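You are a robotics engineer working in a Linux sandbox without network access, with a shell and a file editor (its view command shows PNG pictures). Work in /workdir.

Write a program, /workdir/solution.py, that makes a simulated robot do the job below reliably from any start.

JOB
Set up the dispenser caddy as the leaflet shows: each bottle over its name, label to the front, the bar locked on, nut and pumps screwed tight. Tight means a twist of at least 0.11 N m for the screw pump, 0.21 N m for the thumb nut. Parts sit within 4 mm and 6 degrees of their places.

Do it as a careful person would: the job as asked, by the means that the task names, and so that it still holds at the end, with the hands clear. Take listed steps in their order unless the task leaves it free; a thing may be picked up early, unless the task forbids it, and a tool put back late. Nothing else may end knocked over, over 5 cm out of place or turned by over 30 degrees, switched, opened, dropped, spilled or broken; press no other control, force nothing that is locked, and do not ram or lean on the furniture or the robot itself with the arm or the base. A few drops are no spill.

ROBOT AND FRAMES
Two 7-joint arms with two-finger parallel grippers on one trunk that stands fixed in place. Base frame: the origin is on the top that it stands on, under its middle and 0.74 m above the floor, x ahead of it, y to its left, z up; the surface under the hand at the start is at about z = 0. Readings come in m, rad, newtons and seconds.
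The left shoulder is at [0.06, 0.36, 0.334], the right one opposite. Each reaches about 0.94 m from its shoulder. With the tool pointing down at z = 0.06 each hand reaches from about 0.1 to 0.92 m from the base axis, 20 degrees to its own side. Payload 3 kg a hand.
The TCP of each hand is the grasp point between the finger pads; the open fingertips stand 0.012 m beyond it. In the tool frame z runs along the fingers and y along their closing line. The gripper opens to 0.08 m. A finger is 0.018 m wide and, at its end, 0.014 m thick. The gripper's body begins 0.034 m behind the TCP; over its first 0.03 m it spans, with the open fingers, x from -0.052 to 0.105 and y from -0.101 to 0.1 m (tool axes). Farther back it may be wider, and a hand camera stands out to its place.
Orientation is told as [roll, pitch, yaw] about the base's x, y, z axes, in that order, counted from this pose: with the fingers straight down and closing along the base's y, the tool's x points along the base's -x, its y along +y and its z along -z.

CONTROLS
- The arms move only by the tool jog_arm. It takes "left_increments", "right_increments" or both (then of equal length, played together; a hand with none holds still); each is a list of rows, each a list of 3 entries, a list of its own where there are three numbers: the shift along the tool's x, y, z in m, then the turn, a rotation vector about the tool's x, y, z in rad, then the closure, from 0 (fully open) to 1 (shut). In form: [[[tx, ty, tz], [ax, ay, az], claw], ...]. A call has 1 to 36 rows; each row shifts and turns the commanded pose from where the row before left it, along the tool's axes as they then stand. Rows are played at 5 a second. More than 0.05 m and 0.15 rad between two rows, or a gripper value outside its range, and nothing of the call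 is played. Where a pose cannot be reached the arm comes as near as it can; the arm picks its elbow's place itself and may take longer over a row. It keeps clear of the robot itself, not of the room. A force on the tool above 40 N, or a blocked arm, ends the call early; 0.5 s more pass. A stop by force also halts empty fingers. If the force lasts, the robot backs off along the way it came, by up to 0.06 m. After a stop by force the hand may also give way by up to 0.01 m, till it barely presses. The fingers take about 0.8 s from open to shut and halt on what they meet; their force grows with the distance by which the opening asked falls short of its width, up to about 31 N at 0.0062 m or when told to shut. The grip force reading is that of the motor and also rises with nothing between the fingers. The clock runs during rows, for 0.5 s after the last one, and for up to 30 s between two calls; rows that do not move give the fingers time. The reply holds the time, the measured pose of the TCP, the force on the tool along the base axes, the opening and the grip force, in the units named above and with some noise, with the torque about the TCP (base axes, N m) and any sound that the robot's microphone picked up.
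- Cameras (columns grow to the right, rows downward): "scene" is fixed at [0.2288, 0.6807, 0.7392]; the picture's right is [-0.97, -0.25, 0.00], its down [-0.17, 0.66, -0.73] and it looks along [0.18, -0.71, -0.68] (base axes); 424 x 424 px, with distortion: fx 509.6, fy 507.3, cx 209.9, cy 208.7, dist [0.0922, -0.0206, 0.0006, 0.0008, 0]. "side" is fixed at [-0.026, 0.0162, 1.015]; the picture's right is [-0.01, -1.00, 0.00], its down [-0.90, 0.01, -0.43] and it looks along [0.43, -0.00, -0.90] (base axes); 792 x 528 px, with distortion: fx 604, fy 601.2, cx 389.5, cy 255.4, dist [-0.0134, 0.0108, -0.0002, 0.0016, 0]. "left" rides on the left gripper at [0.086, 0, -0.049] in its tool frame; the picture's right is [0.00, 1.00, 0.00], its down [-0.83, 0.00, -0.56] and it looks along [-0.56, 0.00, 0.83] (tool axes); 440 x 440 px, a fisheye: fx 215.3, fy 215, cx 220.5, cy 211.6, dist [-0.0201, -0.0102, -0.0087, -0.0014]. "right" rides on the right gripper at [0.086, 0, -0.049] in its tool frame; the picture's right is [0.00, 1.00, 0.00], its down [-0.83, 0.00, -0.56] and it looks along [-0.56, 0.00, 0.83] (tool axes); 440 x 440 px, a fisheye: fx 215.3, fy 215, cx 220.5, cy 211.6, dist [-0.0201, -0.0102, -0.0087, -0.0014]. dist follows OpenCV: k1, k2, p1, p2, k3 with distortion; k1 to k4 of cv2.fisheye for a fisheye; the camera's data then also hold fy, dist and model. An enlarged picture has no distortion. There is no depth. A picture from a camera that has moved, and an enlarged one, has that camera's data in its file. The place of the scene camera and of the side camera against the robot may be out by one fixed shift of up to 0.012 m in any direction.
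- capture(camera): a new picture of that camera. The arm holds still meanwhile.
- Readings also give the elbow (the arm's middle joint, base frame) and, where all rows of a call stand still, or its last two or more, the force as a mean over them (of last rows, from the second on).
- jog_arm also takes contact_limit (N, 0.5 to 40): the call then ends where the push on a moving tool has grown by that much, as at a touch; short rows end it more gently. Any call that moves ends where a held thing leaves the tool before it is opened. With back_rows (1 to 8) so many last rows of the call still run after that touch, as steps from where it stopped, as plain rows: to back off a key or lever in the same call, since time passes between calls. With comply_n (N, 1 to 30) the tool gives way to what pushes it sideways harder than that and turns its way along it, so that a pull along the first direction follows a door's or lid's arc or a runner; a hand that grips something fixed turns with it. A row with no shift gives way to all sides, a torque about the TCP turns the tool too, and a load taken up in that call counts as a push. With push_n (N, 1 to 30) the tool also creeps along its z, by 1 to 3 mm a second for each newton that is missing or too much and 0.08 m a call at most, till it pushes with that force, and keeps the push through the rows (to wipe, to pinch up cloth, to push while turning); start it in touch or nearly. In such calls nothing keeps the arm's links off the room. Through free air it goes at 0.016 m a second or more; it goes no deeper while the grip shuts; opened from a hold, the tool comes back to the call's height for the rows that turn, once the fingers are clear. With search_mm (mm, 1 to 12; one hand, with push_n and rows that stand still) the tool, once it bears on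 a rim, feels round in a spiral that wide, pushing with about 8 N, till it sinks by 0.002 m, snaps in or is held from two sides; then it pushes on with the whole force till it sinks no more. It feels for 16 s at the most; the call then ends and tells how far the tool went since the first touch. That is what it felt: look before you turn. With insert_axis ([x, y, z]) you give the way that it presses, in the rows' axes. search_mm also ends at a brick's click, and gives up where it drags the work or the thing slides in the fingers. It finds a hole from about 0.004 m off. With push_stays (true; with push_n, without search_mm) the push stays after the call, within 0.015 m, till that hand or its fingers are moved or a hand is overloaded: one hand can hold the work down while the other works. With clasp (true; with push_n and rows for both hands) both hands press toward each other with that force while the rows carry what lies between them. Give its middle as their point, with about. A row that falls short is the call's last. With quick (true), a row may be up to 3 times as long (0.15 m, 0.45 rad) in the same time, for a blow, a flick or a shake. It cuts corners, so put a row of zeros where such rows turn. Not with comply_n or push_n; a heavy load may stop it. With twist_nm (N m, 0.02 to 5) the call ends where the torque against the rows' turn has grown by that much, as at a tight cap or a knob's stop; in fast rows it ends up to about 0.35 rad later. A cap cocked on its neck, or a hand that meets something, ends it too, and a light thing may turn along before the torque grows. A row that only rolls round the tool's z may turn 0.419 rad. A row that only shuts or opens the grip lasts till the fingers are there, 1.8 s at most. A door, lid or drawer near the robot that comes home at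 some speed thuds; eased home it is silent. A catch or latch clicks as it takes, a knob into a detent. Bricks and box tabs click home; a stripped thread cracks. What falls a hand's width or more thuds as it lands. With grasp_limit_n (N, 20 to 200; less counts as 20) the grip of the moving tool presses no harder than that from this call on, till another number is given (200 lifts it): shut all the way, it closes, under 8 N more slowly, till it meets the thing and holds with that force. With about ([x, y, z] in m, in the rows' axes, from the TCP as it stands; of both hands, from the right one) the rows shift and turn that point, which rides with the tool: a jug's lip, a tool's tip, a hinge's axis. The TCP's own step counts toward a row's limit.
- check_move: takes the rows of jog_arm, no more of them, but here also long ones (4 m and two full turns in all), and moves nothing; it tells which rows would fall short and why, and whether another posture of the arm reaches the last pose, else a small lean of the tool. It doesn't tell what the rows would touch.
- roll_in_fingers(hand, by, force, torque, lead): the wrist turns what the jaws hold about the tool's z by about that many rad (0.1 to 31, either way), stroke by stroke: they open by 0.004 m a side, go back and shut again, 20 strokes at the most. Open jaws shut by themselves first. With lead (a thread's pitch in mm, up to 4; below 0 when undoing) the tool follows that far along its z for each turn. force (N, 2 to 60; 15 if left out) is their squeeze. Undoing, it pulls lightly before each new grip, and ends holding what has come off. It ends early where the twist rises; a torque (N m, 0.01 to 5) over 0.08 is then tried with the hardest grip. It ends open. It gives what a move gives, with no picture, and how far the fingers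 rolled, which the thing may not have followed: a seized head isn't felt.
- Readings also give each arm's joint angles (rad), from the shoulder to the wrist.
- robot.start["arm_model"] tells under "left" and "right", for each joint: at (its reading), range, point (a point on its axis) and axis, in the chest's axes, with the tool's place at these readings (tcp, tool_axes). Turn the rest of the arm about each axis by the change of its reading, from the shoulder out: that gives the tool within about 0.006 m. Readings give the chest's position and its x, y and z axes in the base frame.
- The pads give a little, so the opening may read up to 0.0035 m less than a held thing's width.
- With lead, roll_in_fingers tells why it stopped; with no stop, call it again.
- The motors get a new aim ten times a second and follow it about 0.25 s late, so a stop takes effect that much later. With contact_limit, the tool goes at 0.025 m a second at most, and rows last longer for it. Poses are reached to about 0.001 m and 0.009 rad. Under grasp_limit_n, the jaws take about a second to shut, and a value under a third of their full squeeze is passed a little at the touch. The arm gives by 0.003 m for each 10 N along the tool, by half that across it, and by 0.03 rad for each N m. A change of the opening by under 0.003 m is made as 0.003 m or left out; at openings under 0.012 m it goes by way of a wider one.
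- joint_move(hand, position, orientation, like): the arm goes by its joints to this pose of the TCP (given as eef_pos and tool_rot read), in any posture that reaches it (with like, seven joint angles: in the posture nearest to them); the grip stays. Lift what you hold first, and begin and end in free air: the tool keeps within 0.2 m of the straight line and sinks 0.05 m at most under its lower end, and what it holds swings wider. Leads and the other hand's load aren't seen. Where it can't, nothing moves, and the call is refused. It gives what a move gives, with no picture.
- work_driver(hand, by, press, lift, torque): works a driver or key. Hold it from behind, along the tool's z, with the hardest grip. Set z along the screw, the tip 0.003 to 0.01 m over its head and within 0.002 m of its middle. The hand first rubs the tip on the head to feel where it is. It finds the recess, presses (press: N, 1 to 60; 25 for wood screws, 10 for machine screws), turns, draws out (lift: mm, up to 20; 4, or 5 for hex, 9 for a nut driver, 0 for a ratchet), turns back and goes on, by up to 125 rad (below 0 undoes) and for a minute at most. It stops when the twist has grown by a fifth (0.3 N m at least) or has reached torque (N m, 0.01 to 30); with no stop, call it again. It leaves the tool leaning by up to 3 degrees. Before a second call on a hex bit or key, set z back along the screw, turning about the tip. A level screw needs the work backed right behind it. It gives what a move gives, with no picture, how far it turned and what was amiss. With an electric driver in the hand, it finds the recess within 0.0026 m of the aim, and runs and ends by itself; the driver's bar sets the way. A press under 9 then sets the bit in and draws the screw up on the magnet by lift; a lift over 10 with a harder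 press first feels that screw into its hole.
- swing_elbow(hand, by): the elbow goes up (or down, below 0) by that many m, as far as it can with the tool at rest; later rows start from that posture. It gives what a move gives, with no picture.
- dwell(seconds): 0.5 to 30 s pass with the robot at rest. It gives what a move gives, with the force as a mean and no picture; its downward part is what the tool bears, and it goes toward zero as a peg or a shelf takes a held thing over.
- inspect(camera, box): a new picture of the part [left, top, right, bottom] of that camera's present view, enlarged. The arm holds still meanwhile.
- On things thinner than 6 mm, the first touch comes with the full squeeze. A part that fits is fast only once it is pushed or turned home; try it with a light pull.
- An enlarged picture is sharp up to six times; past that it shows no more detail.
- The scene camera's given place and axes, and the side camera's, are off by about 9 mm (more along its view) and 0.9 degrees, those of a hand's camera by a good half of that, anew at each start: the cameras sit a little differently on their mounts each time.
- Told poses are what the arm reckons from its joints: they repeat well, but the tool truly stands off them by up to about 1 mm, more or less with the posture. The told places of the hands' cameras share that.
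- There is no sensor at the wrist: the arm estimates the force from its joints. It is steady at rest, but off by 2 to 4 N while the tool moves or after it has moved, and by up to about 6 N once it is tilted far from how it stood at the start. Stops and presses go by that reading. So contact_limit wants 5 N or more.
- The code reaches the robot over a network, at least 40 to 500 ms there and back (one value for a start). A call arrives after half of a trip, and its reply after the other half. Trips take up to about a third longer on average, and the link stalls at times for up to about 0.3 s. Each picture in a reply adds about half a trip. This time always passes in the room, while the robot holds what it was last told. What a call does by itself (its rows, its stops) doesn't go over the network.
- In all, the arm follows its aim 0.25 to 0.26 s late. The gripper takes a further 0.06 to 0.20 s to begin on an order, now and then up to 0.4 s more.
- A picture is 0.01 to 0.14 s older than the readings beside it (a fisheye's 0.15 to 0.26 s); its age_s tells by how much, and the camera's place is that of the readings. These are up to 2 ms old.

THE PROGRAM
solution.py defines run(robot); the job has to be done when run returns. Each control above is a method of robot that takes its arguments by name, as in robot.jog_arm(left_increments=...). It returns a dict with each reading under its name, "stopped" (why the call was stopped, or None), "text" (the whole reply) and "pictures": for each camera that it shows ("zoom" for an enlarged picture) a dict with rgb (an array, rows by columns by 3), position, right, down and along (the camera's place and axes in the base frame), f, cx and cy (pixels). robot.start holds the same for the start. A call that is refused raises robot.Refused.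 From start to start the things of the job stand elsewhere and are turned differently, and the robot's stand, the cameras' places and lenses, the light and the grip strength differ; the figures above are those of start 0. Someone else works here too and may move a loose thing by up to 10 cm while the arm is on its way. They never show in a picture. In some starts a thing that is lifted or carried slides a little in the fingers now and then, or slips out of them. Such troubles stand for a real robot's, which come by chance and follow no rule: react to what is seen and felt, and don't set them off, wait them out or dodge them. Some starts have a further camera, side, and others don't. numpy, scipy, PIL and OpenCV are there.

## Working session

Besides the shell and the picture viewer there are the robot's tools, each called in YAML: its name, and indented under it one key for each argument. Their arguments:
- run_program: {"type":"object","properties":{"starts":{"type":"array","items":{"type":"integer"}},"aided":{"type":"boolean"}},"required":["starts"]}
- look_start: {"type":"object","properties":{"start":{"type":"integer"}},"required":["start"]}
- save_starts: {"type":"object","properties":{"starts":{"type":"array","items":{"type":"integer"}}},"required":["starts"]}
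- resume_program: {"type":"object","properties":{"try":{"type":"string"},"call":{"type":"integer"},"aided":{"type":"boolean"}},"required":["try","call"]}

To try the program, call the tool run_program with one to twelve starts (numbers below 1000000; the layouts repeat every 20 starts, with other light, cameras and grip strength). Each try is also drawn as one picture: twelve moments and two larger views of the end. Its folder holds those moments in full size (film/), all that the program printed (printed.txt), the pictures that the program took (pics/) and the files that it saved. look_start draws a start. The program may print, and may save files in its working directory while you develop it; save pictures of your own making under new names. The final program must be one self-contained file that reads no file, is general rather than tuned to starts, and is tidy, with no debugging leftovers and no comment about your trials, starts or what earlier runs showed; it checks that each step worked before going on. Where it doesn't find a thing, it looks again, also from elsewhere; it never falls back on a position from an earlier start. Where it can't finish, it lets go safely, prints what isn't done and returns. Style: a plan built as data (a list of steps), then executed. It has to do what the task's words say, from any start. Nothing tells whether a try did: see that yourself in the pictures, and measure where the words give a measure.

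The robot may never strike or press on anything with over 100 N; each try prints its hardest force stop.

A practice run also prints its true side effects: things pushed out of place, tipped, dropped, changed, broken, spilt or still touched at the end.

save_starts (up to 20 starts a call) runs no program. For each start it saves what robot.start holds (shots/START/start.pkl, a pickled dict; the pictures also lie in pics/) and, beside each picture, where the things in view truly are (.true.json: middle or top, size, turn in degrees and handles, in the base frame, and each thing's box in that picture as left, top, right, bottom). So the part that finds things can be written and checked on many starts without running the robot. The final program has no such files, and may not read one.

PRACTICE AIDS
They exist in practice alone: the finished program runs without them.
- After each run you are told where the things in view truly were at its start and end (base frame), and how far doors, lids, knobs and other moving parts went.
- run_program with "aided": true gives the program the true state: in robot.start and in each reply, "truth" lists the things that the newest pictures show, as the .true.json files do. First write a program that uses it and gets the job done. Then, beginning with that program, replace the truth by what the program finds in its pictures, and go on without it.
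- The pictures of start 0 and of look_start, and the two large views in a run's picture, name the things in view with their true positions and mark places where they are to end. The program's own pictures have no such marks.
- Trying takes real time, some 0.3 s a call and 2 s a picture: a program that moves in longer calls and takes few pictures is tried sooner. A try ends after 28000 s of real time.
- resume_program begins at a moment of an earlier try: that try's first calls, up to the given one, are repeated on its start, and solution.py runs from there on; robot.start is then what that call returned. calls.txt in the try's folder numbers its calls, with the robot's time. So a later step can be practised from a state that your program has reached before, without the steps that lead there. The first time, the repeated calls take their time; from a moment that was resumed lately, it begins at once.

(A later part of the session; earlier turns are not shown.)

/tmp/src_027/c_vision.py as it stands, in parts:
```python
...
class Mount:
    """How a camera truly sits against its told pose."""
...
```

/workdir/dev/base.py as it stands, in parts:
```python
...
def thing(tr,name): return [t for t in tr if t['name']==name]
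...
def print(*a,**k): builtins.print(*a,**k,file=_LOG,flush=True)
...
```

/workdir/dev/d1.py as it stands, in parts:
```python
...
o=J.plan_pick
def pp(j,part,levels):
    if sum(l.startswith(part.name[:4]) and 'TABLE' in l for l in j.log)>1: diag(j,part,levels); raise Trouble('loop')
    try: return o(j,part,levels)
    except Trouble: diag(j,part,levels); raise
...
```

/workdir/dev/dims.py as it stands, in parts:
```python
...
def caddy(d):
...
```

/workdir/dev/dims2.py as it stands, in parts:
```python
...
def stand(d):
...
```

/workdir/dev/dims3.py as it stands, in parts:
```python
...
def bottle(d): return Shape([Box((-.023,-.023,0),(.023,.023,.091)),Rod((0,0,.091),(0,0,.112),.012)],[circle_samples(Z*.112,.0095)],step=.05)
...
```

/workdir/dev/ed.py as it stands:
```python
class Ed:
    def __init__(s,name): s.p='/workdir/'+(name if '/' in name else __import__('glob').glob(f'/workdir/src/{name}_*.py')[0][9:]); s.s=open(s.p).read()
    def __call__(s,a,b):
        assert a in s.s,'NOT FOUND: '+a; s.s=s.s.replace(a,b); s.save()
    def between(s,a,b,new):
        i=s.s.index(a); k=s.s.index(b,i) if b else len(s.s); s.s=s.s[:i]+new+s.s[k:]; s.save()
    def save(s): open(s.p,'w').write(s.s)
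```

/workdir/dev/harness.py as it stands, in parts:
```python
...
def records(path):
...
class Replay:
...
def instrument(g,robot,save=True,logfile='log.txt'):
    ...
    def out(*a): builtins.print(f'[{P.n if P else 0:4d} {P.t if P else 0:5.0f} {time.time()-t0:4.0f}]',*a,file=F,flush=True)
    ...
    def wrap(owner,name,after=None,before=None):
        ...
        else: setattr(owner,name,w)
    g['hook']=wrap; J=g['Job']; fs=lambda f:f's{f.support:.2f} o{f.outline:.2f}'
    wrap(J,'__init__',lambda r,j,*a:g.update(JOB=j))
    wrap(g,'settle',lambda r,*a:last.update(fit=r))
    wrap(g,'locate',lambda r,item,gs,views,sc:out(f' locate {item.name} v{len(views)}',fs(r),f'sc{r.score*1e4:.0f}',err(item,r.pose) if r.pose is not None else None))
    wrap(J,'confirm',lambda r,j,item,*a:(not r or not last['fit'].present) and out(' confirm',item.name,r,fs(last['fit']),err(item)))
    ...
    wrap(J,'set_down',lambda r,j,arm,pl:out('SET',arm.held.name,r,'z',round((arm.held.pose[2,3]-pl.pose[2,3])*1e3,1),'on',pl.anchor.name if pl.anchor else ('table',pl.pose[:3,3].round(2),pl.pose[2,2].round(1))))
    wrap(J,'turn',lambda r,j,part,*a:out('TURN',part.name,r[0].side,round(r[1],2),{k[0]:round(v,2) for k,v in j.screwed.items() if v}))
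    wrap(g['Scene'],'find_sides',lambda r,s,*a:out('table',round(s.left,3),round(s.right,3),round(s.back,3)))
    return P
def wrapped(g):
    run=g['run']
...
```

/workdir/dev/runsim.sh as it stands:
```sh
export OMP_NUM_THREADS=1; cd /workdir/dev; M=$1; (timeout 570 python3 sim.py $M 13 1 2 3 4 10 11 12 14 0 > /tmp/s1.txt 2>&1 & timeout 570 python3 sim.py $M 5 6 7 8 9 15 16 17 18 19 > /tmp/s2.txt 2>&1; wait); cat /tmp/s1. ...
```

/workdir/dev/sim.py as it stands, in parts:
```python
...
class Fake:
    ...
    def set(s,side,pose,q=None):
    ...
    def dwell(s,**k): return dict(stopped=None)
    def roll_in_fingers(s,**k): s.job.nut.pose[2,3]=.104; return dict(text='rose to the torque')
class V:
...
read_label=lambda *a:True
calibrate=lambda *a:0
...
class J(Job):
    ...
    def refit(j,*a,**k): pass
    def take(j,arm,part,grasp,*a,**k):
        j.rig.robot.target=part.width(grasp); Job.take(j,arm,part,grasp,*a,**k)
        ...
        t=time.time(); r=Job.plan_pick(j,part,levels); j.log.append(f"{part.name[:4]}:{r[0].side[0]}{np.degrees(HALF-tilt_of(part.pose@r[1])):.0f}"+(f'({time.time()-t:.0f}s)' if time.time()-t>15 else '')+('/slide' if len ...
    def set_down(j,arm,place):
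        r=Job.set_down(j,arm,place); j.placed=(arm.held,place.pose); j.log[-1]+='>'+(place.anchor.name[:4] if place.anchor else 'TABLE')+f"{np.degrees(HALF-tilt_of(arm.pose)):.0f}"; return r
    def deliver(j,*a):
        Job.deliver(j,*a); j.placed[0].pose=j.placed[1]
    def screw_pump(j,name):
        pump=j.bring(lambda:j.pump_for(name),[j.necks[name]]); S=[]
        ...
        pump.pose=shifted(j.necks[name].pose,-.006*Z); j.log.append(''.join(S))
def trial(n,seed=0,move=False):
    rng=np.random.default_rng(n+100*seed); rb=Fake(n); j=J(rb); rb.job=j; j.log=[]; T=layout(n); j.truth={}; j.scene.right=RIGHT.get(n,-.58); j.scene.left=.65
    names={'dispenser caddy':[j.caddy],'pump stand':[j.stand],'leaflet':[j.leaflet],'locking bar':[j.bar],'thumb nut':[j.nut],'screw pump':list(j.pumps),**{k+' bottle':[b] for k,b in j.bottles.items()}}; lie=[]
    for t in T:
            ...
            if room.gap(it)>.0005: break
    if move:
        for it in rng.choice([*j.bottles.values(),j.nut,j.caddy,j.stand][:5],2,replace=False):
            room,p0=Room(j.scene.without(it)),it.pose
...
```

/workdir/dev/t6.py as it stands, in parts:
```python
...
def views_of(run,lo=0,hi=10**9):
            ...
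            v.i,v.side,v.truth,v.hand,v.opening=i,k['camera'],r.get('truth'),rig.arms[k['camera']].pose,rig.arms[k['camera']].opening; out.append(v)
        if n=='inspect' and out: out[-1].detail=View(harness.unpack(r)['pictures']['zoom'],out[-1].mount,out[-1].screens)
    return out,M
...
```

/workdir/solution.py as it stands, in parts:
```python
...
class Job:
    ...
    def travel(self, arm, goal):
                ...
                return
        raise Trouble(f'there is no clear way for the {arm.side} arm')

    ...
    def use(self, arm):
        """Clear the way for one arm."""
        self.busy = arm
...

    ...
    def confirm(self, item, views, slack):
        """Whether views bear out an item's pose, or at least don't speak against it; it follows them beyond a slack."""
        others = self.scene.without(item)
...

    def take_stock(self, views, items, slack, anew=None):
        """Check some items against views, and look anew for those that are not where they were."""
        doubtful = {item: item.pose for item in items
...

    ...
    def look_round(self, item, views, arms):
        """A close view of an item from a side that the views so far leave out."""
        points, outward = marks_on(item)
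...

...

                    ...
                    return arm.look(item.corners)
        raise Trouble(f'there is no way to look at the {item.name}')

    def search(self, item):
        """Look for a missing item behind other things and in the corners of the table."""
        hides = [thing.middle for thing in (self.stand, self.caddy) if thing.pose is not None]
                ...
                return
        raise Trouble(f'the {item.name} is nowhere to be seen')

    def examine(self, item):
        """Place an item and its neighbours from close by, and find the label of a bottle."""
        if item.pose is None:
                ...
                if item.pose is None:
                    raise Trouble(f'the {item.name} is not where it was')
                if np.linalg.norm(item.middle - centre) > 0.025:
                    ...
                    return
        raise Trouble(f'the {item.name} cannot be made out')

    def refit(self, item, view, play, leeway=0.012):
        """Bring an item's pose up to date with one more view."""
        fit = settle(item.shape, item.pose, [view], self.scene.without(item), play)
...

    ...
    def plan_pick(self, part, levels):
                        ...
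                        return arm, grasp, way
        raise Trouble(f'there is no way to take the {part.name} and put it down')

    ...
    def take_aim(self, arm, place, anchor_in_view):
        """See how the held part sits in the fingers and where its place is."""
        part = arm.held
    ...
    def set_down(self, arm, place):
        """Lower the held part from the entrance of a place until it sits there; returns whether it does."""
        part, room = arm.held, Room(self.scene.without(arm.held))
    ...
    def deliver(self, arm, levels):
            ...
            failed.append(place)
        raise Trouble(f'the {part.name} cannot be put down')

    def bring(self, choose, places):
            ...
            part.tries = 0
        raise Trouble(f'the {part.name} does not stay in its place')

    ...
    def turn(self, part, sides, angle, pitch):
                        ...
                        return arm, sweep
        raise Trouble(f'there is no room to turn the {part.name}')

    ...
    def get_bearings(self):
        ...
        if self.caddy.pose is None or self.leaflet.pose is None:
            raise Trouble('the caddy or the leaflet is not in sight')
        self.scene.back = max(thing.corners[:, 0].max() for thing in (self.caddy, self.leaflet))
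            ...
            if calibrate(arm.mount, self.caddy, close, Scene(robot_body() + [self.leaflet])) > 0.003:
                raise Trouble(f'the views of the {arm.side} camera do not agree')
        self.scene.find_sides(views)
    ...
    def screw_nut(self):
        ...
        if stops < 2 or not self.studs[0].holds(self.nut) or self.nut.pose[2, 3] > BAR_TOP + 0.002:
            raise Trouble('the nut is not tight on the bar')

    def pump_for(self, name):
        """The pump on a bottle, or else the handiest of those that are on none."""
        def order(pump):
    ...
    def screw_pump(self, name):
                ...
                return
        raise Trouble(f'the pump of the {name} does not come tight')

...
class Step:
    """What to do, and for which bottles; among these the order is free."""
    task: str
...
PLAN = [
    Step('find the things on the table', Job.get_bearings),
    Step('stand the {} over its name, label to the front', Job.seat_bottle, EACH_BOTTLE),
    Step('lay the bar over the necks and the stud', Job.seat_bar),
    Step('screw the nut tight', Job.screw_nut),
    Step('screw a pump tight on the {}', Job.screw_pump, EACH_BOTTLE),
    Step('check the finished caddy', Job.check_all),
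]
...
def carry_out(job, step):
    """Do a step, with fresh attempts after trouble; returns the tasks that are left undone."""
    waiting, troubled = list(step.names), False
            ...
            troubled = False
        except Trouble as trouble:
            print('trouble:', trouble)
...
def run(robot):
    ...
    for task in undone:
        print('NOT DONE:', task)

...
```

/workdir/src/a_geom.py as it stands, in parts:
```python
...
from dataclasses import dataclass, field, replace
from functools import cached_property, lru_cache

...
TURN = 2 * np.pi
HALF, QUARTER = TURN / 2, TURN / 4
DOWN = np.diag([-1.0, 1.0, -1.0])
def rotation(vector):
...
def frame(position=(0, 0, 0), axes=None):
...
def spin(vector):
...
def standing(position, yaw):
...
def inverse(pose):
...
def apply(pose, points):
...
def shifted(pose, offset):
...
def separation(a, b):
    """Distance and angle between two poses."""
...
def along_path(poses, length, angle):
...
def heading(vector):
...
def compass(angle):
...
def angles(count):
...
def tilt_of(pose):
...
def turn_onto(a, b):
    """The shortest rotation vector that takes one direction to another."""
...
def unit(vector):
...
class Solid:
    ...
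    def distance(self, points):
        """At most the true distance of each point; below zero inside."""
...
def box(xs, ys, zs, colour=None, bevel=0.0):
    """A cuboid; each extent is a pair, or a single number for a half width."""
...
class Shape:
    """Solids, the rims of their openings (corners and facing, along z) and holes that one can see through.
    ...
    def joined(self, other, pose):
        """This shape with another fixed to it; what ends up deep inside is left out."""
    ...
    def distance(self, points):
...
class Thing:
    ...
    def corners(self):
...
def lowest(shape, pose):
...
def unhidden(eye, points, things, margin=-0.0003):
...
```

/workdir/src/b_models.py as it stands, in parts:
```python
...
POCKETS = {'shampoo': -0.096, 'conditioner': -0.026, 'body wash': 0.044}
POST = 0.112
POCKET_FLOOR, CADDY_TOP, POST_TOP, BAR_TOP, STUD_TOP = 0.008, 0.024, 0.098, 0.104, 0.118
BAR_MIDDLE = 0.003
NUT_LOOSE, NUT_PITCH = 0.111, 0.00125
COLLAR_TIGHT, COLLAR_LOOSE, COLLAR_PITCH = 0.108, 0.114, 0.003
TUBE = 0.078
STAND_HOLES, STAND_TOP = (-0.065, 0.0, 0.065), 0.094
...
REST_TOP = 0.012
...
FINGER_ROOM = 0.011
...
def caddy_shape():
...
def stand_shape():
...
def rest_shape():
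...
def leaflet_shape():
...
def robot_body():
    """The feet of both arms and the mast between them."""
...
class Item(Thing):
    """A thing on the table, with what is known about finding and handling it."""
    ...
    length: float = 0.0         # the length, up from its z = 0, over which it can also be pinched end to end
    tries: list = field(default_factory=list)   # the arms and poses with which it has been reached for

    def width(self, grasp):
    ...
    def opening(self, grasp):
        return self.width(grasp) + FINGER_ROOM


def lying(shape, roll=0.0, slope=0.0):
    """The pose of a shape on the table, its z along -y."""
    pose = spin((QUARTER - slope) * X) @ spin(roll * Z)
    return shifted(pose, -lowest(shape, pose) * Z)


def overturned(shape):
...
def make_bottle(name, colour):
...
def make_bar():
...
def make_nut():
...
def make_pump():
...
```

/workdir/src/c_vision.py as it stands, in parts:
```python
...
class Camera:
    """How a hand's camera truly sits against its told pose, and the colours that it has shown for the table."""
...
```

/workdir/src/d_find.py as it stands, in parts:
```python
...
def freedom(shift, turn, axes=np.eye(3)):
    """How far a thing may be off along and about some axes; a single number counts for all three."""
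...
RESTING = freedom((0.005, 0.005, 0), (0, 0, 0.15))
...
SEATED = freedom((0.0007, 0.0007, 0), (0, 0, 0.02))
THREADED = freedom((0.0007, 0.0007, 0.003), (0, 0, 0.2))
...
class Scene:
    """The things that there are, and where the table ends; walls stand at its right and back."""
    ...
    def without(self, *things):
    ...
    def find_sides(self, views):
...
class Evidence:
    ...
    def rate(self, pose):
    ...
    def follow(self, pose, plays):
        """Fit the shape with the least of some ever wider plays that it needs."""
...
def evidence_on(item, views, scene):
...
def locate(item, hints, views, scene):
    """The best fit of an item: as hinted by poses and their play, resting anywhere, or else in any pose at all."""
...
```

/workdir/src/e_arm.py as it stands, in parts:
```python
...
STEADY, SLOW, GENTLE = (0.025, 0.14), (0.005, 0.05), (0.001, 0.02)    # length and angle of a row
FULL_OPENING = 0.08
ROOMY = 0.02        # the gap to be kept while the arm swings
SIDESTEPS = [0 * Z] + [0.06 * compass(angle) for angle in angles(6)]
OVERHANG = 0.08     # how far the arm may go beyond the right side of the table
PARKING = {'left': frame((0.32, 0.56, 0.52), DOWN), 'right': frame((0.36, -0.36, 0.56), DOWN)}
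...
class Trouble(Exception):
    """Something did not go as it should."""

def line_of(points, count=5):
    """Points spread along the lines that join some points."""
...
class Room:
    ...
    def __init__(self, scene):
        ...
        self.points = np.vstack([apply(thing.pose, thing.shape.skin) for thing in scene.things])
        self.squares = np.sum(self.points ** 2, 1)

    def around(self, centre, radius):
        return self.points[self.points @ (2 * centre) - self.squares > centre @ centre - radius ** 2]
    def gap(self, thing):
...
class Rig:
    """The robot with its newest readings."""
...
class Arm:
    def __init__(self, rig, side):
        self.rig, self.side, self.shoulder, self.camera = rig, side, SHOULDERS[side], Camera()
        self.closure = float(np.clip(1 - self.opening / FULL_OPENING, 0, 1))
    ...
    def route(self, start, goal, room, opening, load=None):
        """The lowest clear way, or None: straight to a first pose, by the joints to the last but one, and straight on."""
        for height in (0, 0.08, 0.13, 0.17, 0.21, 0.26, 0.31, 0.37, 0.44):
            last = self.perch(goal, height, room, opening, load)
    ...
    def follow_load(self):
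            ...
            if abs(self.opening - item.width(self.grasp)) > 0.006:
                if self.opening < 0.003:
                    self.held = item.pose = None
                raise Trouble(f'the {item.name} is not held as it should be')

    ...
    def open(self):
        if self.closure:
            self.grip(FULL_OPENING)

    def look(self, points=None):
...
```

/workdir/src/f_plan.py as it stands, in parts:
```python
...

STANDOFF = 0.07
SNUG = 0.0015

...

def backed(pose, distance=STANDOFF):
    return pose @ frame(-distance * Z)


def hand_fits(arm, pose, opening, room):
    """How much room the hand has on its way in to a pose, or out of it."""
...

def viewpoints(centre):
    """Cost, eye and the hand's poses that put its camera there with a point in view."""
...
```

```bash
cd /workdir/dev && cat > ../src/g_job.py <<'EOF'
# ----------------------------------------------------------------- the job

SURVEY = [('left', 0.42), ('left', 0.13), ('right', -0.38), ('right', -0.12)]
NOOKS = [(0.15, 0.15), (0.15, -0.15), (0.5, -0.4), (0.5, 0.45), (0.15, 0.6), (0.2, -0.52)]
NUDGES = [0 * Z] + [radius * compass(angle + 150 * radius) for radius in (0.0018, 0.0035) for angle in angles(6)]
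SLIDES = [(0.001, 0.008, 0.04), (0.003, 0.08, 0.12), (0.007, 0.25, 0.12)]    # shift, pitch and roll in the fingers
NUT_TORQUE = 0.28
COLLAR_TURN = 12.6


class Job:
    def __init__(self, robot):
        self.rig = Rig(robot)
        self.arms, self.busy = list(self.rig.arms.values()), None
        self.leaflet, self.rest = Item(leaflet_shape(), name='leaflet', twins=[spin(HALF * Z)]), Thing(rest_shape())
        self.caddy = Item(caddy_shape(), name='caddy', twins=[spin(HALF * Z)])
        self.stand = Item(stand_shape(), name='pump stand')
        self.bottles = {name: make_bottle(name, colour) for name, colour in zip(POCKETS, ('brown', 'green', 'white'))}
        self.bar, self.nut, self.pumps = make_bar(), make_nut(), [make_pump() for _ in POCKETS]
        self.items = [self.leaflet, self.caddy, self.stand, *self.bottles.values(), self.bar, *self.pumps, self.nut]
        self.scene = Scene(robot_body() + self.items + [self.rest])
        for name, x in POCKETS.items():
            self.bottles[name].goals = [Place(frame((x, 0, POCKET_FLOOR)), self.caddy, (0.13, 0.026))]
        self.bar.goals = [Place(frame((BAR_MIDDLE, 0, POST_TOP)), self.caddy, (0.05, 0.032), aside=0.06)]
        self.nut.goals = [Place(standing((POST, 0, NUT_LOOSE), yaw), self.caddy, (0.04, 0.016), 0.0025) for yaw in angles(4)]
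        self.necks = {name: Place(standing((x, 0, COLLAR_LOOSE), 0.04), self.caddy, (TUBE + 0.03, 0.018), 0.0025)
                      for name, x in POCKETS.items()}
        self.holes = [Place(standing((x, 0, STAND_TOP), yaw), self.stand, (TUBE + 0.025, TUBE + 0.008), 0.04)
                      for x in STAND_HOLES for yaw in angles(12)]
        self.fitted = {}    # the parts that are in their places for good, with their poses on the caddy
        self.threads = {}   # for each pump on a neck: the yaw at which it was set on, and how far it is turned in

    def fit_in(self, part, offset):
        """From now on a part is one with the caddy."""
        self.caddy.shape, self.fitted[part] = self.caddy.shape.joined(part.shape, offset), offset
        for group in (self.items, self.scene.members, self.pumps):
            if part in group:
                group.remove(part)

    # moving about

    def travel(self, arm, goal):
        """Move a hand: directly, or else by way of its parking place."""
        room = Room(self.scene.without(arm.held))
        for stops in ([goal], [PARKING[arm.side], goal]):
            routes = [arm.route(a, b, room, arm.opening, arm.load) for a, b in zip([arm.pose] + stops, stops)]
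            if all(routes):
                for route in routes:
                    arm.travel(route)
                return
        raise Trouble(f'there is no clear way for the {arm.side} arm')

    def park(self, arm):
        if separation(arm.pose, PARKING[arm.side])[0] > 0.02:
            self.travel(arm, PARKING[arm.side])

    def use(self, arm):
        """Clear the way for one arm."""
        self.busy = arm
        self.park(arm.other)

    # looking

    def seats(self, item):
        """The poses that a part has in the places made for it, with their play."""
        if item in self.pumps and self.stand.pose is not None:
            yield [hole.pose for hole in self.holes], RESTING
        if self.caddy.pose is None:
            return
        if item in self.pumps:
            yield [neck.pose @ standing(-0.002 * Z, yaw) for neck in self.necks.values() for yaw in angles(8)], THREADED
        elif item is self.nut:
            yield [self.caddy.pose @ frame((POST, 0, z)) for z in (NUT_LOOSE, BAR_TOP)], THREADED
        elif item.goals:
            yield [item.goals[0].pose], SEATED

    def find(self, item, views, former):
        hints, known = list(self.seats(item)), [] if former is None else [former]
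        if known:
            near = [([pose for pose in poses if separation(pose, former)[0] < 0.012], play) for poses, play in hints]
            hints = near + [(known, RESTING)] + hints
        fit = locate(item, hints, views, self.scene.without(item))
        if fit.fair or fit.good:
            item.pose = min((fit.pose @ turn for turn in item.same),
                            key=lambda pose: 9 * tilt_of(pose) + sum(separation(pose, old)[1] for old in known))
            if item is self.bar and abs(item.pose[2, 3] - REST_TOP) < 0.004:
                self.rest.pose = item.pose @ frame((0.005, 0, -REST_TOP))

    def confirm(self, item, views, slack):
        """Whether views bear out an item's pose, or at least don't speak against it; it follows them beyond a slack."""
        evidence = evidence_on(item, views, self.scene)
        fit = evidence.follow(item.pose, [0.3 * RESTING, RESTING])
        if fit.present and item.drift(fit.pose) > slack:
            item.pose = fit.pose
        return fit.present or evidence.rate(item.pose).support > -0.1

    def take_stock(self, views, items, slack, anew=None):
        """Check some items against views, and look anew for those that are not where they were."""
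        doubtful = {item: item.pose for item in items
                    if item is anew or item.pose is None or not self.confirm(item, views, slack)}
        for item in doubtful:
            item.pose = None
        for item, former in doubtful.items():
            self.find(item, views, former)

    def overview(self):
        views = []
        for side, y in SURVEY:
            arm = self.rig.arms[side]
            self.use(arm)
            self.travel(arm, frame((0.4, y, 0.36), rotation(0.5 * Y) @ DOWN))
            arm.open()
            views.append(arm.look())
        return views

    def look_round(self, item, views, arms):
        """A close view of an item from a side that the views so far leave out."""
        points, outward = marks_on(item)
        others, room = self.scene.without(item).things, Room(self.scene)

        @lru_cache(None)
        def sight(eye):
            clear = unhidden(np.array(eye), points, others)
            return clear, clear & (np.sum(unit(eye - points) * outward, 1) > 0.37)

        fresh = ~np.any([sight(tuple(view.eye))[1] for view in views] + [np.zeros(len(points), bool)], 0)
        options = [(cost + arm.strain(pose) + (2 if views else 0.4) * (arm is not self.busy) - 2 * sight(eye)[0].mean()
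                    - 8 * (sight(eye)[1] & fresh).mean() + sum(np.linalg.norm(eye - v.eye) < 0.1 for v in views), arm, pose)
                   for cost, eye, pose in viewpoints(item.middle) for arm in arms if not arm.held]
        for cost, arm, pose in sorted(options, key=lambda option: option[0]):
            if cost < np.inf and pose[2, 3] > 0.16 and room.clearance(arm, [pose], FULL_OPENING) > 0.025:
                self.use(arm)
                route = arm.route(arm.pose, pose, room, FULL_OPENING)
                if route and arm.reaches(pose):
                    arm.travel(route)
                    arm.open()
                    return arm.look(item.corners)
        raise Trouble(f'there is no way to look at the {item.name}')

    def views_of(self, item, count, arms):
        views = []
        for _ in range(count):
            views.append(self.look_round(item, views, arms))
        return views

    def search(self, item):
        """Look for a missing item behind other things and in the corners of the table."""
        hides = [thing.middle for thing in (self.caddy, self.stand) if thing.pose is not None]
        for spot in hides + [np.r_[nook, 0.03] for nook in NOOKS]:
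            nook = Item(Shape([box(0.1, 0.1, 0.03)]), frame(spot), 'table')
            self.find(item, self.views_of(nook, 2, self.arms), None)
            if item.pose is not None:
                return
        raise Trouble(f'the {item.name} is nowhere to be seen')

    def examine(self, item):
        """Place an item and its neighbours from close by, and find the label of a bottle."""
        if item.pose is None:
            self.search(item)
        views = []
        for _ in range(6):
            views.append(self.look_round(item, views, self.arms))
            if len(views) > 1:
                centre = item.middle
                near = [other for other in self.items if other.pose is None
                        or other.shape.distance(apply(inverse(other.pose), [centre])) < 0.1]
                self.take_stock(views, near, 0.001, item)
                if item.pose is None or self.caddy.pose is None:
                    raise Trouble(f'the {item.name} or the caddy is not where it was')
                if np.linalg.norm(item.middle - centre) > 0.025:
                    views = []
                elif item.sides != 4 or read_label(item, views, self.scene.without(item)) or len(views) > 3:
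                    return
        raise Trouble(f'the {item.name} cannot be made out')

    def refit(self, item, view, plays, slack=0.0, leeway=0.012):
        """Bring an item's pose up to date with one more view."""
        fit = evidence_on(item, [view], self.scene).follow(item.pose, plays)
        if not fit.present or np.linalg.norm(fit.pose[:3, 3] - item.pose[:3, 3]) > leeway:
            raise Trouble(f'the {item.name} is not where it was')
        if item.drift(fit.pose) > slack:
            item.pose = fit.pose

    def watch(self, part, view):
        """Bring the caddy and a screw part on it up to date with one more view; returns the part's pose on it."""
        offset = inverse(self.caddy.pose) @ part.pose
        self.refit(self.caddy, view, [0.3 * RESTING, RESTING])
        part.pose = self.caddy.pose @ standing(np.r_[part.goals[0].offset[:2, 3], offset[2, 3]], heading(offset[:3, 0]))
        self.refit(part, view, [THREADED * (1, 1, 0.4, 1, 1, 0.3), THREADED * (1, 1, 1, 1, 1, 2)])
        return inverse(self.caddy.pose) @ part.pose

    # taking and putting

    def places_for(self, part):
        """A part's goals; then where it can be put down to be gripped afresh: first upright, then lying."""
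        yield part.goals
        room = Room(self.scene.without(part))
        spots = [standing(spot, yaw) for spot in free_spots(room) for yaw in angles(8)]
        upright = [Place(spot) for spot in spots]
        if part in self.pumps:
            upright = [hole for hole in self.holes if self.stand.pose is not None
                       and room.gap(Thing(part.shape, shifted(hole.pose, 0.005 * Z))) > -0.001]
        elif part is self.bar and self.rest.pose is not None:
            upright += [Place(self.rest.pose @ standing(REST_TOP * Z, yaw)) for yaw in angles(2)]
        final = [(arm.strain(goal.pose @ grasp), arm, grasp, goal) for goal in part.goals for arm in self.arms
                 for (_, grasp), *_ in holds_on(part, goal.pose) if grasp[2, 2] < -0.8]
        final = [(cost + cramp(hand_fits(arm, goal.pose @ grasp, part.opening(grasp), room)), arm, grasp)
                 for cost, arm, grasp, goal in sorted(final, key=lambda option: option[0])[:40]]
        yield rated_places(part, upright, final, room)
        flat = [Place(spot @ rest @ same) for spot in spots for rest in part.rests for same in part.same
                if abs(rest[2, 2]) < 0.5]
        slanted = [(0, arm, frame(part.spots[0], rotation(side * Z) @ rotation(lean * Y) @ DOWN))
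                   for arm in self.arms for side in angles(part.sides) for lean in (-TURN / 8, TURN / 8)]
        yield rated_places(part, flat, slanted, room)

    def plan_pick(self, part):
        """Arm, grasp and way out for taking a part so that it can go to the best kind of place."""
        room, rest = Room(self.scene), Room(self.scene.without(part))
        holds, ways = holds_on(part, part.pose), list(itertools.islice(ways_out(part, rest), 5))
        starts = [(arm.strain(hand) + 0.2 * (arm is not self.busy) + 2 * part.tried(arm, hand), arm, i)
                  for arm in self.arms for i, hand in enumerate(part.pose @ group[0][1] for group in holds)]

        @lru_cache(None)
        def leaving(arm, i, k):
            grasp = holds[i][k][1]
            hand = part.pose @ grasp
            cost = cramp(hand_fits(arm, hand, part.opening(grasp), room))
            for way in ways if cost < np.inf and arm.posture(hand) is not None else ():
                poses = along_path([shifted(hand, offset) for offset in [0 * Z] + way], 0.012, 1)
                if rest.clearance(arm, poses, part.width(grasp)) > SNUG:
                    return cost, way
            return np.inf, None

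        @lru_cache(None)
        def in_reach(arm, i, k):
            grasp = holds[i][k][1]
            return arm.route(PARKING[arm.side], backed(part.pose @ grasp), room, part.opening(grasp)) is not None

        def variants(cost, arm, i, place):
            for k, (extra, grasp) in enumerate(holds[i]):
                tight, way = leaving(arm, i, k)
                if way:
                    tight += cramp(hand_fits(arm, place.pose @ grasp, part.opening(grasp), rest))
                    yield cost + extra + tight, arm, i, k, way, place
                    if tight == 0:
                        return

        for places in self.places_for(part):
            options = [(cost + arm.strain(place.pose @ holds[i][0][1]) + place.cost, arm, i, place)
                       for cost, arm, i in starts if cost < np.inf for place in places]
            options = (option for option in cheapest_first(options, variants) if in_reach(*option[1:4]))
            for _, arm, i, k, way, place in itertools.islice(options, 40):
                grasp = holds[i][k][1]
                lifted = shifted(part.pose @ grasp, way[-1])
                if way_to_place(arm, part, grasp, lifted, place, rest):
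                    self.use(arm)
                    if arm.reaches(part.pose @ grasp, lifted, place.pose @ grasp):
                        return arm, grasp, way
        raise Trouble(f'there is no way to take the {part.name} and put it down')

    def approach(self, arm, part, grasp):
        """Go to where the hand stands ready to take a part; returns its view from there."""
        arm.grip(part.opening(grasp))
        self.travel(arm, backed(part.pose @ grasp))
        return arm.look(part.corners)

    def take_aim(self, arm, place, anchor_in_view, slack=0.0):
        """See how the held part sits in the fingers and where its place is."""
        part, plays = arm.held, []
        view = arm.look(np.vstack([part.corners, apply(place.pose, part.spots[:1])]))
        for shift, pitch, roll in SLIDES:
            plays.append(freedom((shift, 0.0004, shift), (0.005, pitch, 0.005), arm.pose[:3, :3]))
            if part.sides > 4 and part.width(arm.grasp) == part.girth:
                plays[-1][3:, 5] = roll * part.pose[:3, 2]
        self.refit(part, view, plays, slack, 0.04)
        arm.grasp = inverse(part.pose) @ arm.pose
        if place.anchor and anchor_in_view:
            self.refit(place.anchor, view, [0.3 * RESTING, RESTING], slack)

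    def set_down(self, arm, place):
        """Lower the held part from the entrance of a place until it sits there; returns whether it does."""
        part, room = arm.held, Room(self.scene.without(arm.held))

        def hand(offset):
            return shifted(place.pose, offset) @ arm.grasp

        for stage, height in enumerate(place.stops[1:] + place.stops[-1:]):
            self.take_aim(arm, place, stage == 0 or not place.aside)
            if hand_fits(arm, hand(0 * Z), part.opening(arm.grasp), room) < SNUG / 2:
                return False
            level = hand((part.pose[2, 3] - place.pose[2, 3]) * Z)
            arm.go([level, level, hand(height * Z)], SLOW, contact_limit=10)
        for nudge in NUDGES if place.anchor else NUDGES[:1]:
            above = hand(nudge + place.stops[-1] * Z)
            arm.go([above], SLOW)
            arm.trim(above)
            arm.move([hand(nudge - 0.003 * Z)], GENTLE, contact_limit=7)
            if part.pose[2, 3] < place.pose[2, 3] + place.slack:
                return True
            arm.go([shifted(arm.pose, (above[2, 3] - arm.pose[2, 3]) * Z)], SLOW)
            self.take_aim(arm, place, not place.aside, 0.002)
        return False

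    def deliver(self, arm):
        """Put the held part into the best kind of place that will have it."""
        part, failed = arm.held, []
        while len(failed) < 3:
            room = Room(self.scene.without(part))
            places = (place for level in self.places_for(part)
                      for place in sorted(level, key=lambda place: arm.strain(place.pose @ arm.grasp) + place.cost)
                      if arm.strain(place.pose @ arm.grasp) < np.inf
                      and all(separation(place.pose, other.pose)[0] > 0.001 for other in failed))
            routes = ((place, way_to_place(arm, part, arm.grasp, arm.pose, place, room)) for place in places)
            place, route = next(((place, route) for place, route in routes
                                 if route and arm.reaches(place.pose @ arm.grasp)), (None, None))
            if not place:
                break
            arm.travel(route)
            if self.set_down(arm, place):
                return arm.let_go()
            arm.go([shifted(arm.pose, (place.stops[0] + place.pose[2, 3] - part.pose[2, 3]) * Z)], SLOW)
            failed.append(place)
        raise Trouble(f'the {part.name} cannot be put down')

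    def bring(self, choose):
        """Move a part until it is seen to sit in one of its goals; returns it."""
        for _ in range(7):
            part = choose()
            self.examine(part)
            if part is not choose():
                continue
            if any(goal.holds(part) for goal in part.goals):
                return part
            arm, grasp, way_out = self.plan_pick(part)
            part.tries.append((arm, part.pose @ grasp))
            self.refit(part, self.approach(arm, part, grasp), [0.3 * RESTING, RESTING])
            arm.take(part, grasp)
            arm.go([shifted(arm.pose, offset) for offset in way_out], SLOW, contact_limit=14)
            self.deliver(arm)
        raise Trouble(f'the {part.name} does not stay in its place')

    # screwing

    def plan_stroke(self, part, sides, angle):
        """Arm, grasp and sweep for turning a screw part in from above by up to an angle."""
        room = Room(self.scene.without(part))
        part.pose = standing(part.pose[:3, 3], heading(part.pose[:3, 0]))
        for sweep in (angle, 0.7 * angle, 0.4 * angle):
            options = []
            for arm, side in itertools.product(self.arms, sides):
                grasp = frame(part.spots[0], rotation(side * Z) @ DOWN)
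                poses = [part.pose @ grasp @ spin(share * sweep * Z) for share in np.linspace(0, 1, 12)]
                options.append((max(map(arm.strain, poses)) + 0.5 * (arm is not self.busy), arm, grasp, poses))
            for cost, arm, grasp, poses in sorted(options, key=lambda option: option[0]):
                if cost < np.inf and room.clearance(arm, poses, part.opening(grasp)) > SNUG:
                    self.use(arm)
                    route = arm.route(arm.pose, backed(poses[0]), Room(self.scene), part.opening(grasp))
                    if route and arm.reaches(poses[0], poses[-1]):
                        return arm, grasp, sweep
        raise Trouble(f'there is no room to turn the {part.name}')

    def stroke(self, arm, part, grasp, sweep, pitch):
        """Turn a screw part in with fingers that squeeze with 20 N, pressing lightly and following its thread."""
        self.watch(part, self.approach(arm, part, grasp))
        arm.take(part, grasp, 20)
        start = arm.pose @ frame(0.0008 * Z)
        arm.go([start @ standing(angle * pitch / TURN * Z, angle) for angle in np.linspace(0, sweep, 12)])

    def pump_for(self, name):
        """The pump on a bottle, or else the handiest of those that are on none."""
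        def order(pump):
            if pump.pose is None:
                return 1, 9
            on = [other for other, neck in self.necks.items() if separation(neck.pose, pump.pose)[0] < 0.015]
            if on:
                return 0 if name in on else 2, 0
            return 1, round(tilt_of(pump.pose)) + 0.01 * self.pumps.index(pump)
        pump = min(self.pumps, key=order)
        pump.goals = [self.necks[name]]
        return pump

    # the steps

    def get_bearings(self):
        for arm in self.arms:
            arm.go([shifted(arm.pose, max(0.43 - arm.pose[2, 3], 0) * Z)])
        views = self.overview()
        self.scene.find_sides(views)
        self.take_stock(views, [self.leaflet, self.caddy, self.stand, *self.bottles.values()], 0)
        if self.caddy.pose is None or self.leaflet.pose is None:
            raise Trouble('the caddy or the leaflet is not in sight')
        self.scene.back = max(thing.corners[:, 0].max() for thing in (self.caddy, self.leaflet))
        for arm in self.arms[::-1]:
            close = self.views_of(self.caddy, 5, [arm])
            if calibrate(arm.camera, self.caddy, close, Scene(robot_body() + [self.leaflet])) > 0.002:
                raise Trouble(f'the views of the {arm.side} camera do not agree')
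        self.scene.find_sides(views)
        self.take_stock(views, [item for item in self.items if item is not self.caddy], 0)

    def seat(self, part):
        self.fit_in(self.bring(lambda: part), part.goals[0].offset)

    def seat_bottle(self, name):
        self.seat(self.bottles[name])

    def seat_bar(self):
        self.seat(self.bar)

    def screw_nut(self):
        """Roll the nut in until the twist has twice in a row risen to the torque, and see that it sits on the bar."""
        nut = self.bring(lambda: self.nut)
        arm, grasp, sweep = self.plan_stroke(nut, angles(12), 2.6)
        self.stroke(arm, nut, grasp, sweep, NUT_PITCH)
        axes, stops, arm.held = arm.pose[:3, :3], 0, None
        for _ in range(7):
            reply = self.rig.call('roll_in_fingers', hand=arm.side, by=0.8 if stops else 21, force=15,
                                  torque=NUT_TORQUE, lead=1000 * NUT_PITCH)
            stops = stops + 1 if 'rose to the torque' in reply['text'] else 0
            arm.grip(nut.girth + FINGER_ROOM)
            if stops == 2:
                break
            arm.go([frame(arm.pose[:3, 3], axes)])
        nut.pose[2, 3] = max(arm.pose[2, 3] - grasp[2, 3], BAR_TOP)
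        arm.let_go()
        if self.watch(nut, arm.look(nut.corners))[2, 3] > BAR_TOP + 0.0025 or stops < 2:
            raise Trouble('the nut is not tight on the bar')
        self.fit_in(nut, frame((POST, 0, BAR_TOP)))

    def screw_pump(self, name):
        """Turn a pump in, stroke by stroke, until it is down and stays behind in the fingers."""
        pump, lags = self.bring(lambda: self.pump_for(name)), 0
        yaw = heading((inverse(self.caddy.pose) @ pump.pose)[:3, 0])
        first, turned = self.threads.get(name, (yaw, 0.0))
        turned += wrap(first - yaw - turned)
        for _ in range(14):
            angle = 0.6 if lags else np.clip(COLLAR_TURN + 0.5 - turned, 0.6, HALF)
            arm, grasp, sweep = self.plan_stroke(pump, (QUARTER, -QUARTER), angle)
            self.threads[name] = first, turned + sweep / 2
            self.stroke(arm, pump, grasp, sweep, COLLAR_PITCH)
            arm.let_go()
            offset = self.watch(pump, arm.look(pump.corners))
            lag = wrap(turned + sweep - first + heading(offset[:3, 0]))
            turned, lags = turned + sweep - lag, lags + 1 if lag > 0.25 else 0
            self.threads[name] = first, turned
            if lags + (turned > COLLAR_TURN - 0.3) > 1 and offset[2, 3] < COLLAR_TIGHT + 0.0025:
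                return self.fit_in(pump, standing((POCKETS[name], 0, COLLAR_TIGHT), heading(offset[:3, 0])))
        raise Trouble(f'the pump of the {name} does not come tight')

    def check_all(self):
        """See that every part still sits in its place, and take the hands away."""
        views = self.views_of(self.caddy, 2, self.arms)
        self.take_stock(views, [self.caddy], 0)
        if self.caddy.pose is None:
            raise Trouble('the caddy is not where it was')
        for part, offset in self.fitted.items():
            part.pose = self.caddy.pose @ offset
        apart = replace(self.scene, members=[*self.scene.without(self.caddy).members, *self.fitted,
                                             Thing(caddy_shape(), self.caddy.pose)])
        for part in self.fitted:
            if evidence_on(part, views, apart).rate(part.pose).match < 0.5:
                raise Trouble(f'the {part.name} is not seen in its place')
        for arm in self.arms:
            self.park(arm)

    # after trouble

    def stand_back(self):
        """Take the hands out of what they were doing; they keep a loose part."""
        for arm in self.arms:
            part = arm.held
            if part and not any(goal.holds(part) for goal in part.goals):
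                arm.move([shifted(arm.pose, max(0.15 - lowest(part.shape, part.pose), 0) * Z)], SLOW, contact_limit=14)
            elif not part and arm.closure == 1 and arm.opening > 0.003:
                arm.abandon()
            elif arm.pose[2, 3] < 0.16:
                arm.let_go()

    def recover(self):
        """See where everything is now, and put down what is held."""
        self.stand_back()
        self.take_stock(self.overview(), [item for item in self.items if all(item is not arm.held for arm in self.arms)], 0.004)
        if self.caddy.pose is None:
            self.search(self.caddy)
        self.empty_hands()

    def empty_hands(self):
        for arm in self.arms:
            if arm.held:
                self.use(arm)
                self.deliver(arm)

    def leave(self):
        """End with empty hands that are clear of everything."""
        for action in (self.stand_back, self.empty_hands, *[arm.abandon for arm in self.arms if arm.held],
                       *[partial(self.park, arm) for arm in self.arms]):
            try:
                action()
            except Trouble as trouble:
                print('trouble:', trouble)


@dataclass
class Step:
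    """What to do, and for which bottles; among these the order is free."""
    task: str
    action: object
    names: tuple = ((),)


EACH_BOTTLE = [(name,) for name in POCKETS]
PLAN = [
    Step('find the things on the table', Job.get_bearings),
    Step('stand the {} over its name, label to the front', Job.seat_bottle, EACH_BOTTLE),
    Step('lay the bar over the necks and the stud', Job.seat_bar),
    Step('screw the nut tight', Job.screw_nut),
    Step('screw a pump tight on the {}', Job.screw_pump, EACH_BOTTLE),
    Step('check the finished caddy', Job.check_all),
]
ATTEMPTS = 5


def carry_out(job, step):
    """Do a step, with fresh attempts after trouble; returns the tasks that are left undone."""
    waiting, troubled = list(step.names), False
    for _ in range(ATTEMPTS + 2 * len(waiting)):
        try:
            if troubled and step is not PLAN[0]:
                job.recover()
            step.action(job, *waiting[0])
            print('done:', step.task.format(*waiting.pop(0)))
            troubled = False
        except Trouble as trouble:
            print('trouble:', trouble)
            waiting, troubled = waiting[1:] + waiting[:1], True
        if not waiting:
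            break
    return [step.task.format(*names) for names in waiting]


def run(robot):
    job, undone = Job(robot), []
    for step in PLAN:
        undone += [step.task.format(*names) for names in step.names] if undone else carry_out(job, step)
    job.leave()
    for task in undone:
        print('NOT DONE:', task)
EOF
cat > /tmp/e.py <<'EOF'
from ed import Ed
a=Ed('a'); a("cached_property, lru_cache","cached_property, lru_cache, partial")
b=Ed('b')
b("    tries: list = field(","    goals: tuple = ()           # the places in which it is to end\n    tries: list = field(")
b("""        return self.width(grasp) + FINGER_ROOM
""","""        return self.width(grasp) + FINGER_ROOM

    def drift(self, pose):
        \"\"\"How far its parts are from where another pose has them.\"\"\"
        return np.linalg.norm(apply(pose, self.shape.corners) - self.corners, axis=1).max()

    def tried(self, arm, hand):
        return sum(other is arm and np.dot(separation(pose, hand), (1, 0.1)) < 0.04 for other, pose in self.tries)
""")
e=Ed('e')
e("""        if self.closure:
            self.grip(FULL_OPENING)
""","""        if self.closure and not self.held:
            self.grip(FULL_OPENING)

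    def take(self, part, grasp, force=200):
        \"\"\"Go in to a part from where the hand stands ready, and shut the fingers on it.\"\"\"
        hand = part.pose @ grasp
        if not self.move([backed(hand, STANDOFF - 0.005), backed(hand, 0.01), hand], SLOW, contact_limit=12):
            self.trim(hand)
        if separation(self.pose, hand)[0] > 0.003:
            raise Trouble(f'the fingers met something on their way to the {part.name}')
        self.grip(0, force)
        if abs(self.opening - part.width(grasp)) > 0.004:
            raise Trouble(f'the fingers did not close on the {part.name}')
        self.held, self.grasp = part, inverse(part.pose) @ self.pose

    def let_go(self):
        self.held = None
        if self.closure == 1:
            self.grip(min(self.opening + FINGER_ROOM, FULL_OPENING))
        self.move([backed(self.pose)], SLOW, contact_limit=12)

    def abandon(self):
        \"\"\"Lower what is in the fingers onto whatever is under it, and let go.\"\"\"
        if self.closure == 1:
            self.held = None
            self.move([shifted(self.pose, -self.pose[2, 3] * Z)], SLOW, contact_limit=7)
            self.let_go()
""")
e("""                if self.opening < 0.003:
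                    self.held = item.pose = None
                raise Trouble(f'the {item.name} is not held as it should be')""","""                self.held = item.pose = None
                raise Trouble(f'the {item.name} has slipped')""")
e("def line_of(","def backed(pose, distance=STANDOFF):\n    return pose @ frame(-distance * Z)\n\n\ndef line_of(")
e("FULL_OPENING = 0.08\n","FULL_OPENING = 0.08\nSTANDOFF = 0.07     # how far from a part the hand stands ready\n")
e("        self.squares = np.sum(self.points ** 2, 1)\n","        self.squares = np.sum(self.points ** 2, 1)\n        self.complete = all(thing.pose is not None for thing in scene.members if isinstance(thing, Item))\n")
e("for height in (0, 0.08, 0.13, 0.17, 0.21, 0.26, 0.31, 0.37, 0.44):","for height in (0, 0.08, 0.13, 0.17) * room.complete + (0.21, 0.26, 0.31, 0.37, 0.44):")
f=Ed('f')
f("STANDOFF = 0.07\n",""); f("def backed(pose, distance=STANDOFF):\n    return pose @ frame(-distance * Z)\n\n\n","")
f("def viewpoints(",'''def rated_places(part, places, onward, room):
    """The places that have room for a part, each with the cost of the best of some onward holds there."""
    places = [place for place in places if place.anchor or place.pose[2, 3] == REST_TOP
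              or room.gap(Thing(part.shape, place.pose)) > 0.03]
    for place in places:
        hands = [(cost, arm, place.pose @ grasp) for cost, arm, grasp in onward if cost < np.inf]
        place.cost = min([cost + arm.strain(hand) for cost, arm, hand in hands
                          if abs(hand[2, 1]) < 0.3 and hand[2, 0] > -0.3] + [30])
    return places


def viewpoints(''')
f("place.pose[2, 3] == REST_TOP","np.isclose(place.pose[2, 3], REST_TOP)")
h=Ed('dev/harness.py')
h.between("    wrap(g,'settle'","    wrap(g,'locate'","    E=g['Evidence']; wrap(E,'follow',lambda r,*a:last.update(fit=r))\n")
h("fs=lambda f:f's{f.support:.2f} o{f.outline:.2f}'","fs=lambda f:f's{f.support:.1f} m{f.match:.2f} o{f.outline:.2f}'")
h.between("    wrap(J,'turn'","    wrap(g['Scene']",'''    wrap(J,'plan_stroke',lambda r,j,part,*a:out('TURN',part.name,r[0].side,round(r[2],2),{k[0]:round(float(v[1]),2) for k,v in j.threads.items()}))
    def snap(r,j,*a):
        if save: pickle.dump(dict(poses=[i.pose for i in j.all],rest=j.rest.pose,fitted=[(j.all.index(p),o) for p,o in j.fitted.items()],threads=j.threads,cams=[(a.camera.error,a.camera.table) for a in j.arms],table=(j.scene.left,j.scene.right,j.scene.back)),open(f'state_{P.n}.pkl','wb'))
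    wrap(J,'__init__',lambda r,j,*a:setattr(j,'all',list(j.items)))
    wrap(J,'examine',snap); wrap(J,'fit_in',snap); wrap(J,'get_bearings',snap)
''')
h.between("def wrapped(g):",None,'''def restore(g,S):
    J=g['Job']; init=J.__init__
    def new(j,robot):
        init(j,robot); j.rest.pose=S['rest']; j.threads=S['threads']; j.scene.left,j.scene.right,j.scene.back=S['table']
        for i,p in zip(j.all,S['poses']): i.pose=p
        for a,(e,t) in zip(j.arms,S['cams']): a.camera.error,a.camera.table=e,t
        for i,o in S['fitted']: j.fit_in(j.all[i],o)
        P=g['PLAN']; P[0].action=lambda j:None; names=list(g['POCKETS'])
        P[1].names=[(n,) for n in names if j.bottles[n] not in j.fitted]; P[2].names=[()]*(j.bar not in j.fitted); P[3].names=[()]*(j.nut not in j.fitted)
        P[4].names=[(n,) for n in names if not any(p.name=='pump' and abs(o[0,3]-g['POCKETS'][n])<.01 for p,o in j.fitted.items())]
        P[:]=[s for s in P if s.names][:S.get('steps',9)]
    J.__init__=new
def wrapped(g):
    run=g['run']
    def go(robot):
        resumed=robot.start['t']>1
        if resumed:
            folder,n,*steps=open('/workdir/dev/resume.txt').read().split(); folder='/workdir/runs/'+folder; start={}
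            for i,(_,_,r) in zip(range(int(n)+1),records(folder+'/calls.pkl')): start.update({k:v for k,v in r.items() if k not in('pictures','refused')})
            robot.start={**start,**robot.start}
        P=instrument(g,robot)
        if resumed: restore(g,dict(pickle.load(open(f'{folder}/state_{n}.pkl','rb')),steps=int(steps[0])+1 if steps else 9))
        try: run(P)
        except Exception: g['out'](traceback.format_exc()); builtins.print(traceback.format_exc()[-600:])
        g['out']('END')
    return go
''')
s=Ed('dev/sim.py')
s.between("    def take(j,arm","    def set_down",'''    def approach(j,arm,part,grasp):
        j.rig.robot.target=part.width(grasp); return Job.approach(j,arm,part,grasp)
    def check_all(j): j.views_of(j.caddy,2,j.arms); j.leave()
    def watch(j,part,view):
        part.pose[2,3]=max(part.pose[2,3],.108 if part.name=='pump' else .104); o=inverse(j.caddy.pose)@part.pose
        if part.name=='pump' and any(j.necks[n] is part.goals[0] and t>12.7 for n,(f,t) in j.threads.items()): o=o@spin(.5*Z)
        return o
    def plan_stroke(j,*a):
        r=Job.plan_stroke(j,*a); j.log[-1]+=r[0].side[0]; return r
    def plan_pick(j,part):
        t=time.time(); r=Job.plan_pick(j,part); j.log.append(f"{part.name[:4]}:{r[0].side[0]}{np.degrees(HALF-tilt_of(part.pose@r[1])):.0f}"+(f'({time.time()-t:.0f}s)' if time.time()-t>15 else '')+('/slide' if len(r[2])>1 else '')+('/LEN' if abs(r[1][2,1])>.7 else '')); return r
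''')
s.between("    def screw_pump(j","def trial(","")
s("Job.deliver(j,*a); j.placed[0].pose=j.placed[1]","Job.deliver(j,*a); it,P=j.placed; it.pose=P\n        if it is j.nut and -.5<P[2,2]<-.1: it.pose=frame(P[:3,3]*(1,1,0)+.0148*Z,rotation(turn_onto(P[:3,2],P[:3,2]*(1,1,0)))@P[:3,:3])")
s("def roll_in_fingers(s,**k): s.job.nut.pose[2,3]=.104; return dict(text='rose to the torque')","def roll_in_fingers(s,hand,**k):\n        p=s.job.rig.arms[hand].pose; p[2,3]=.1185; return dict(s.set(hand,p),text='rose to the torque')")
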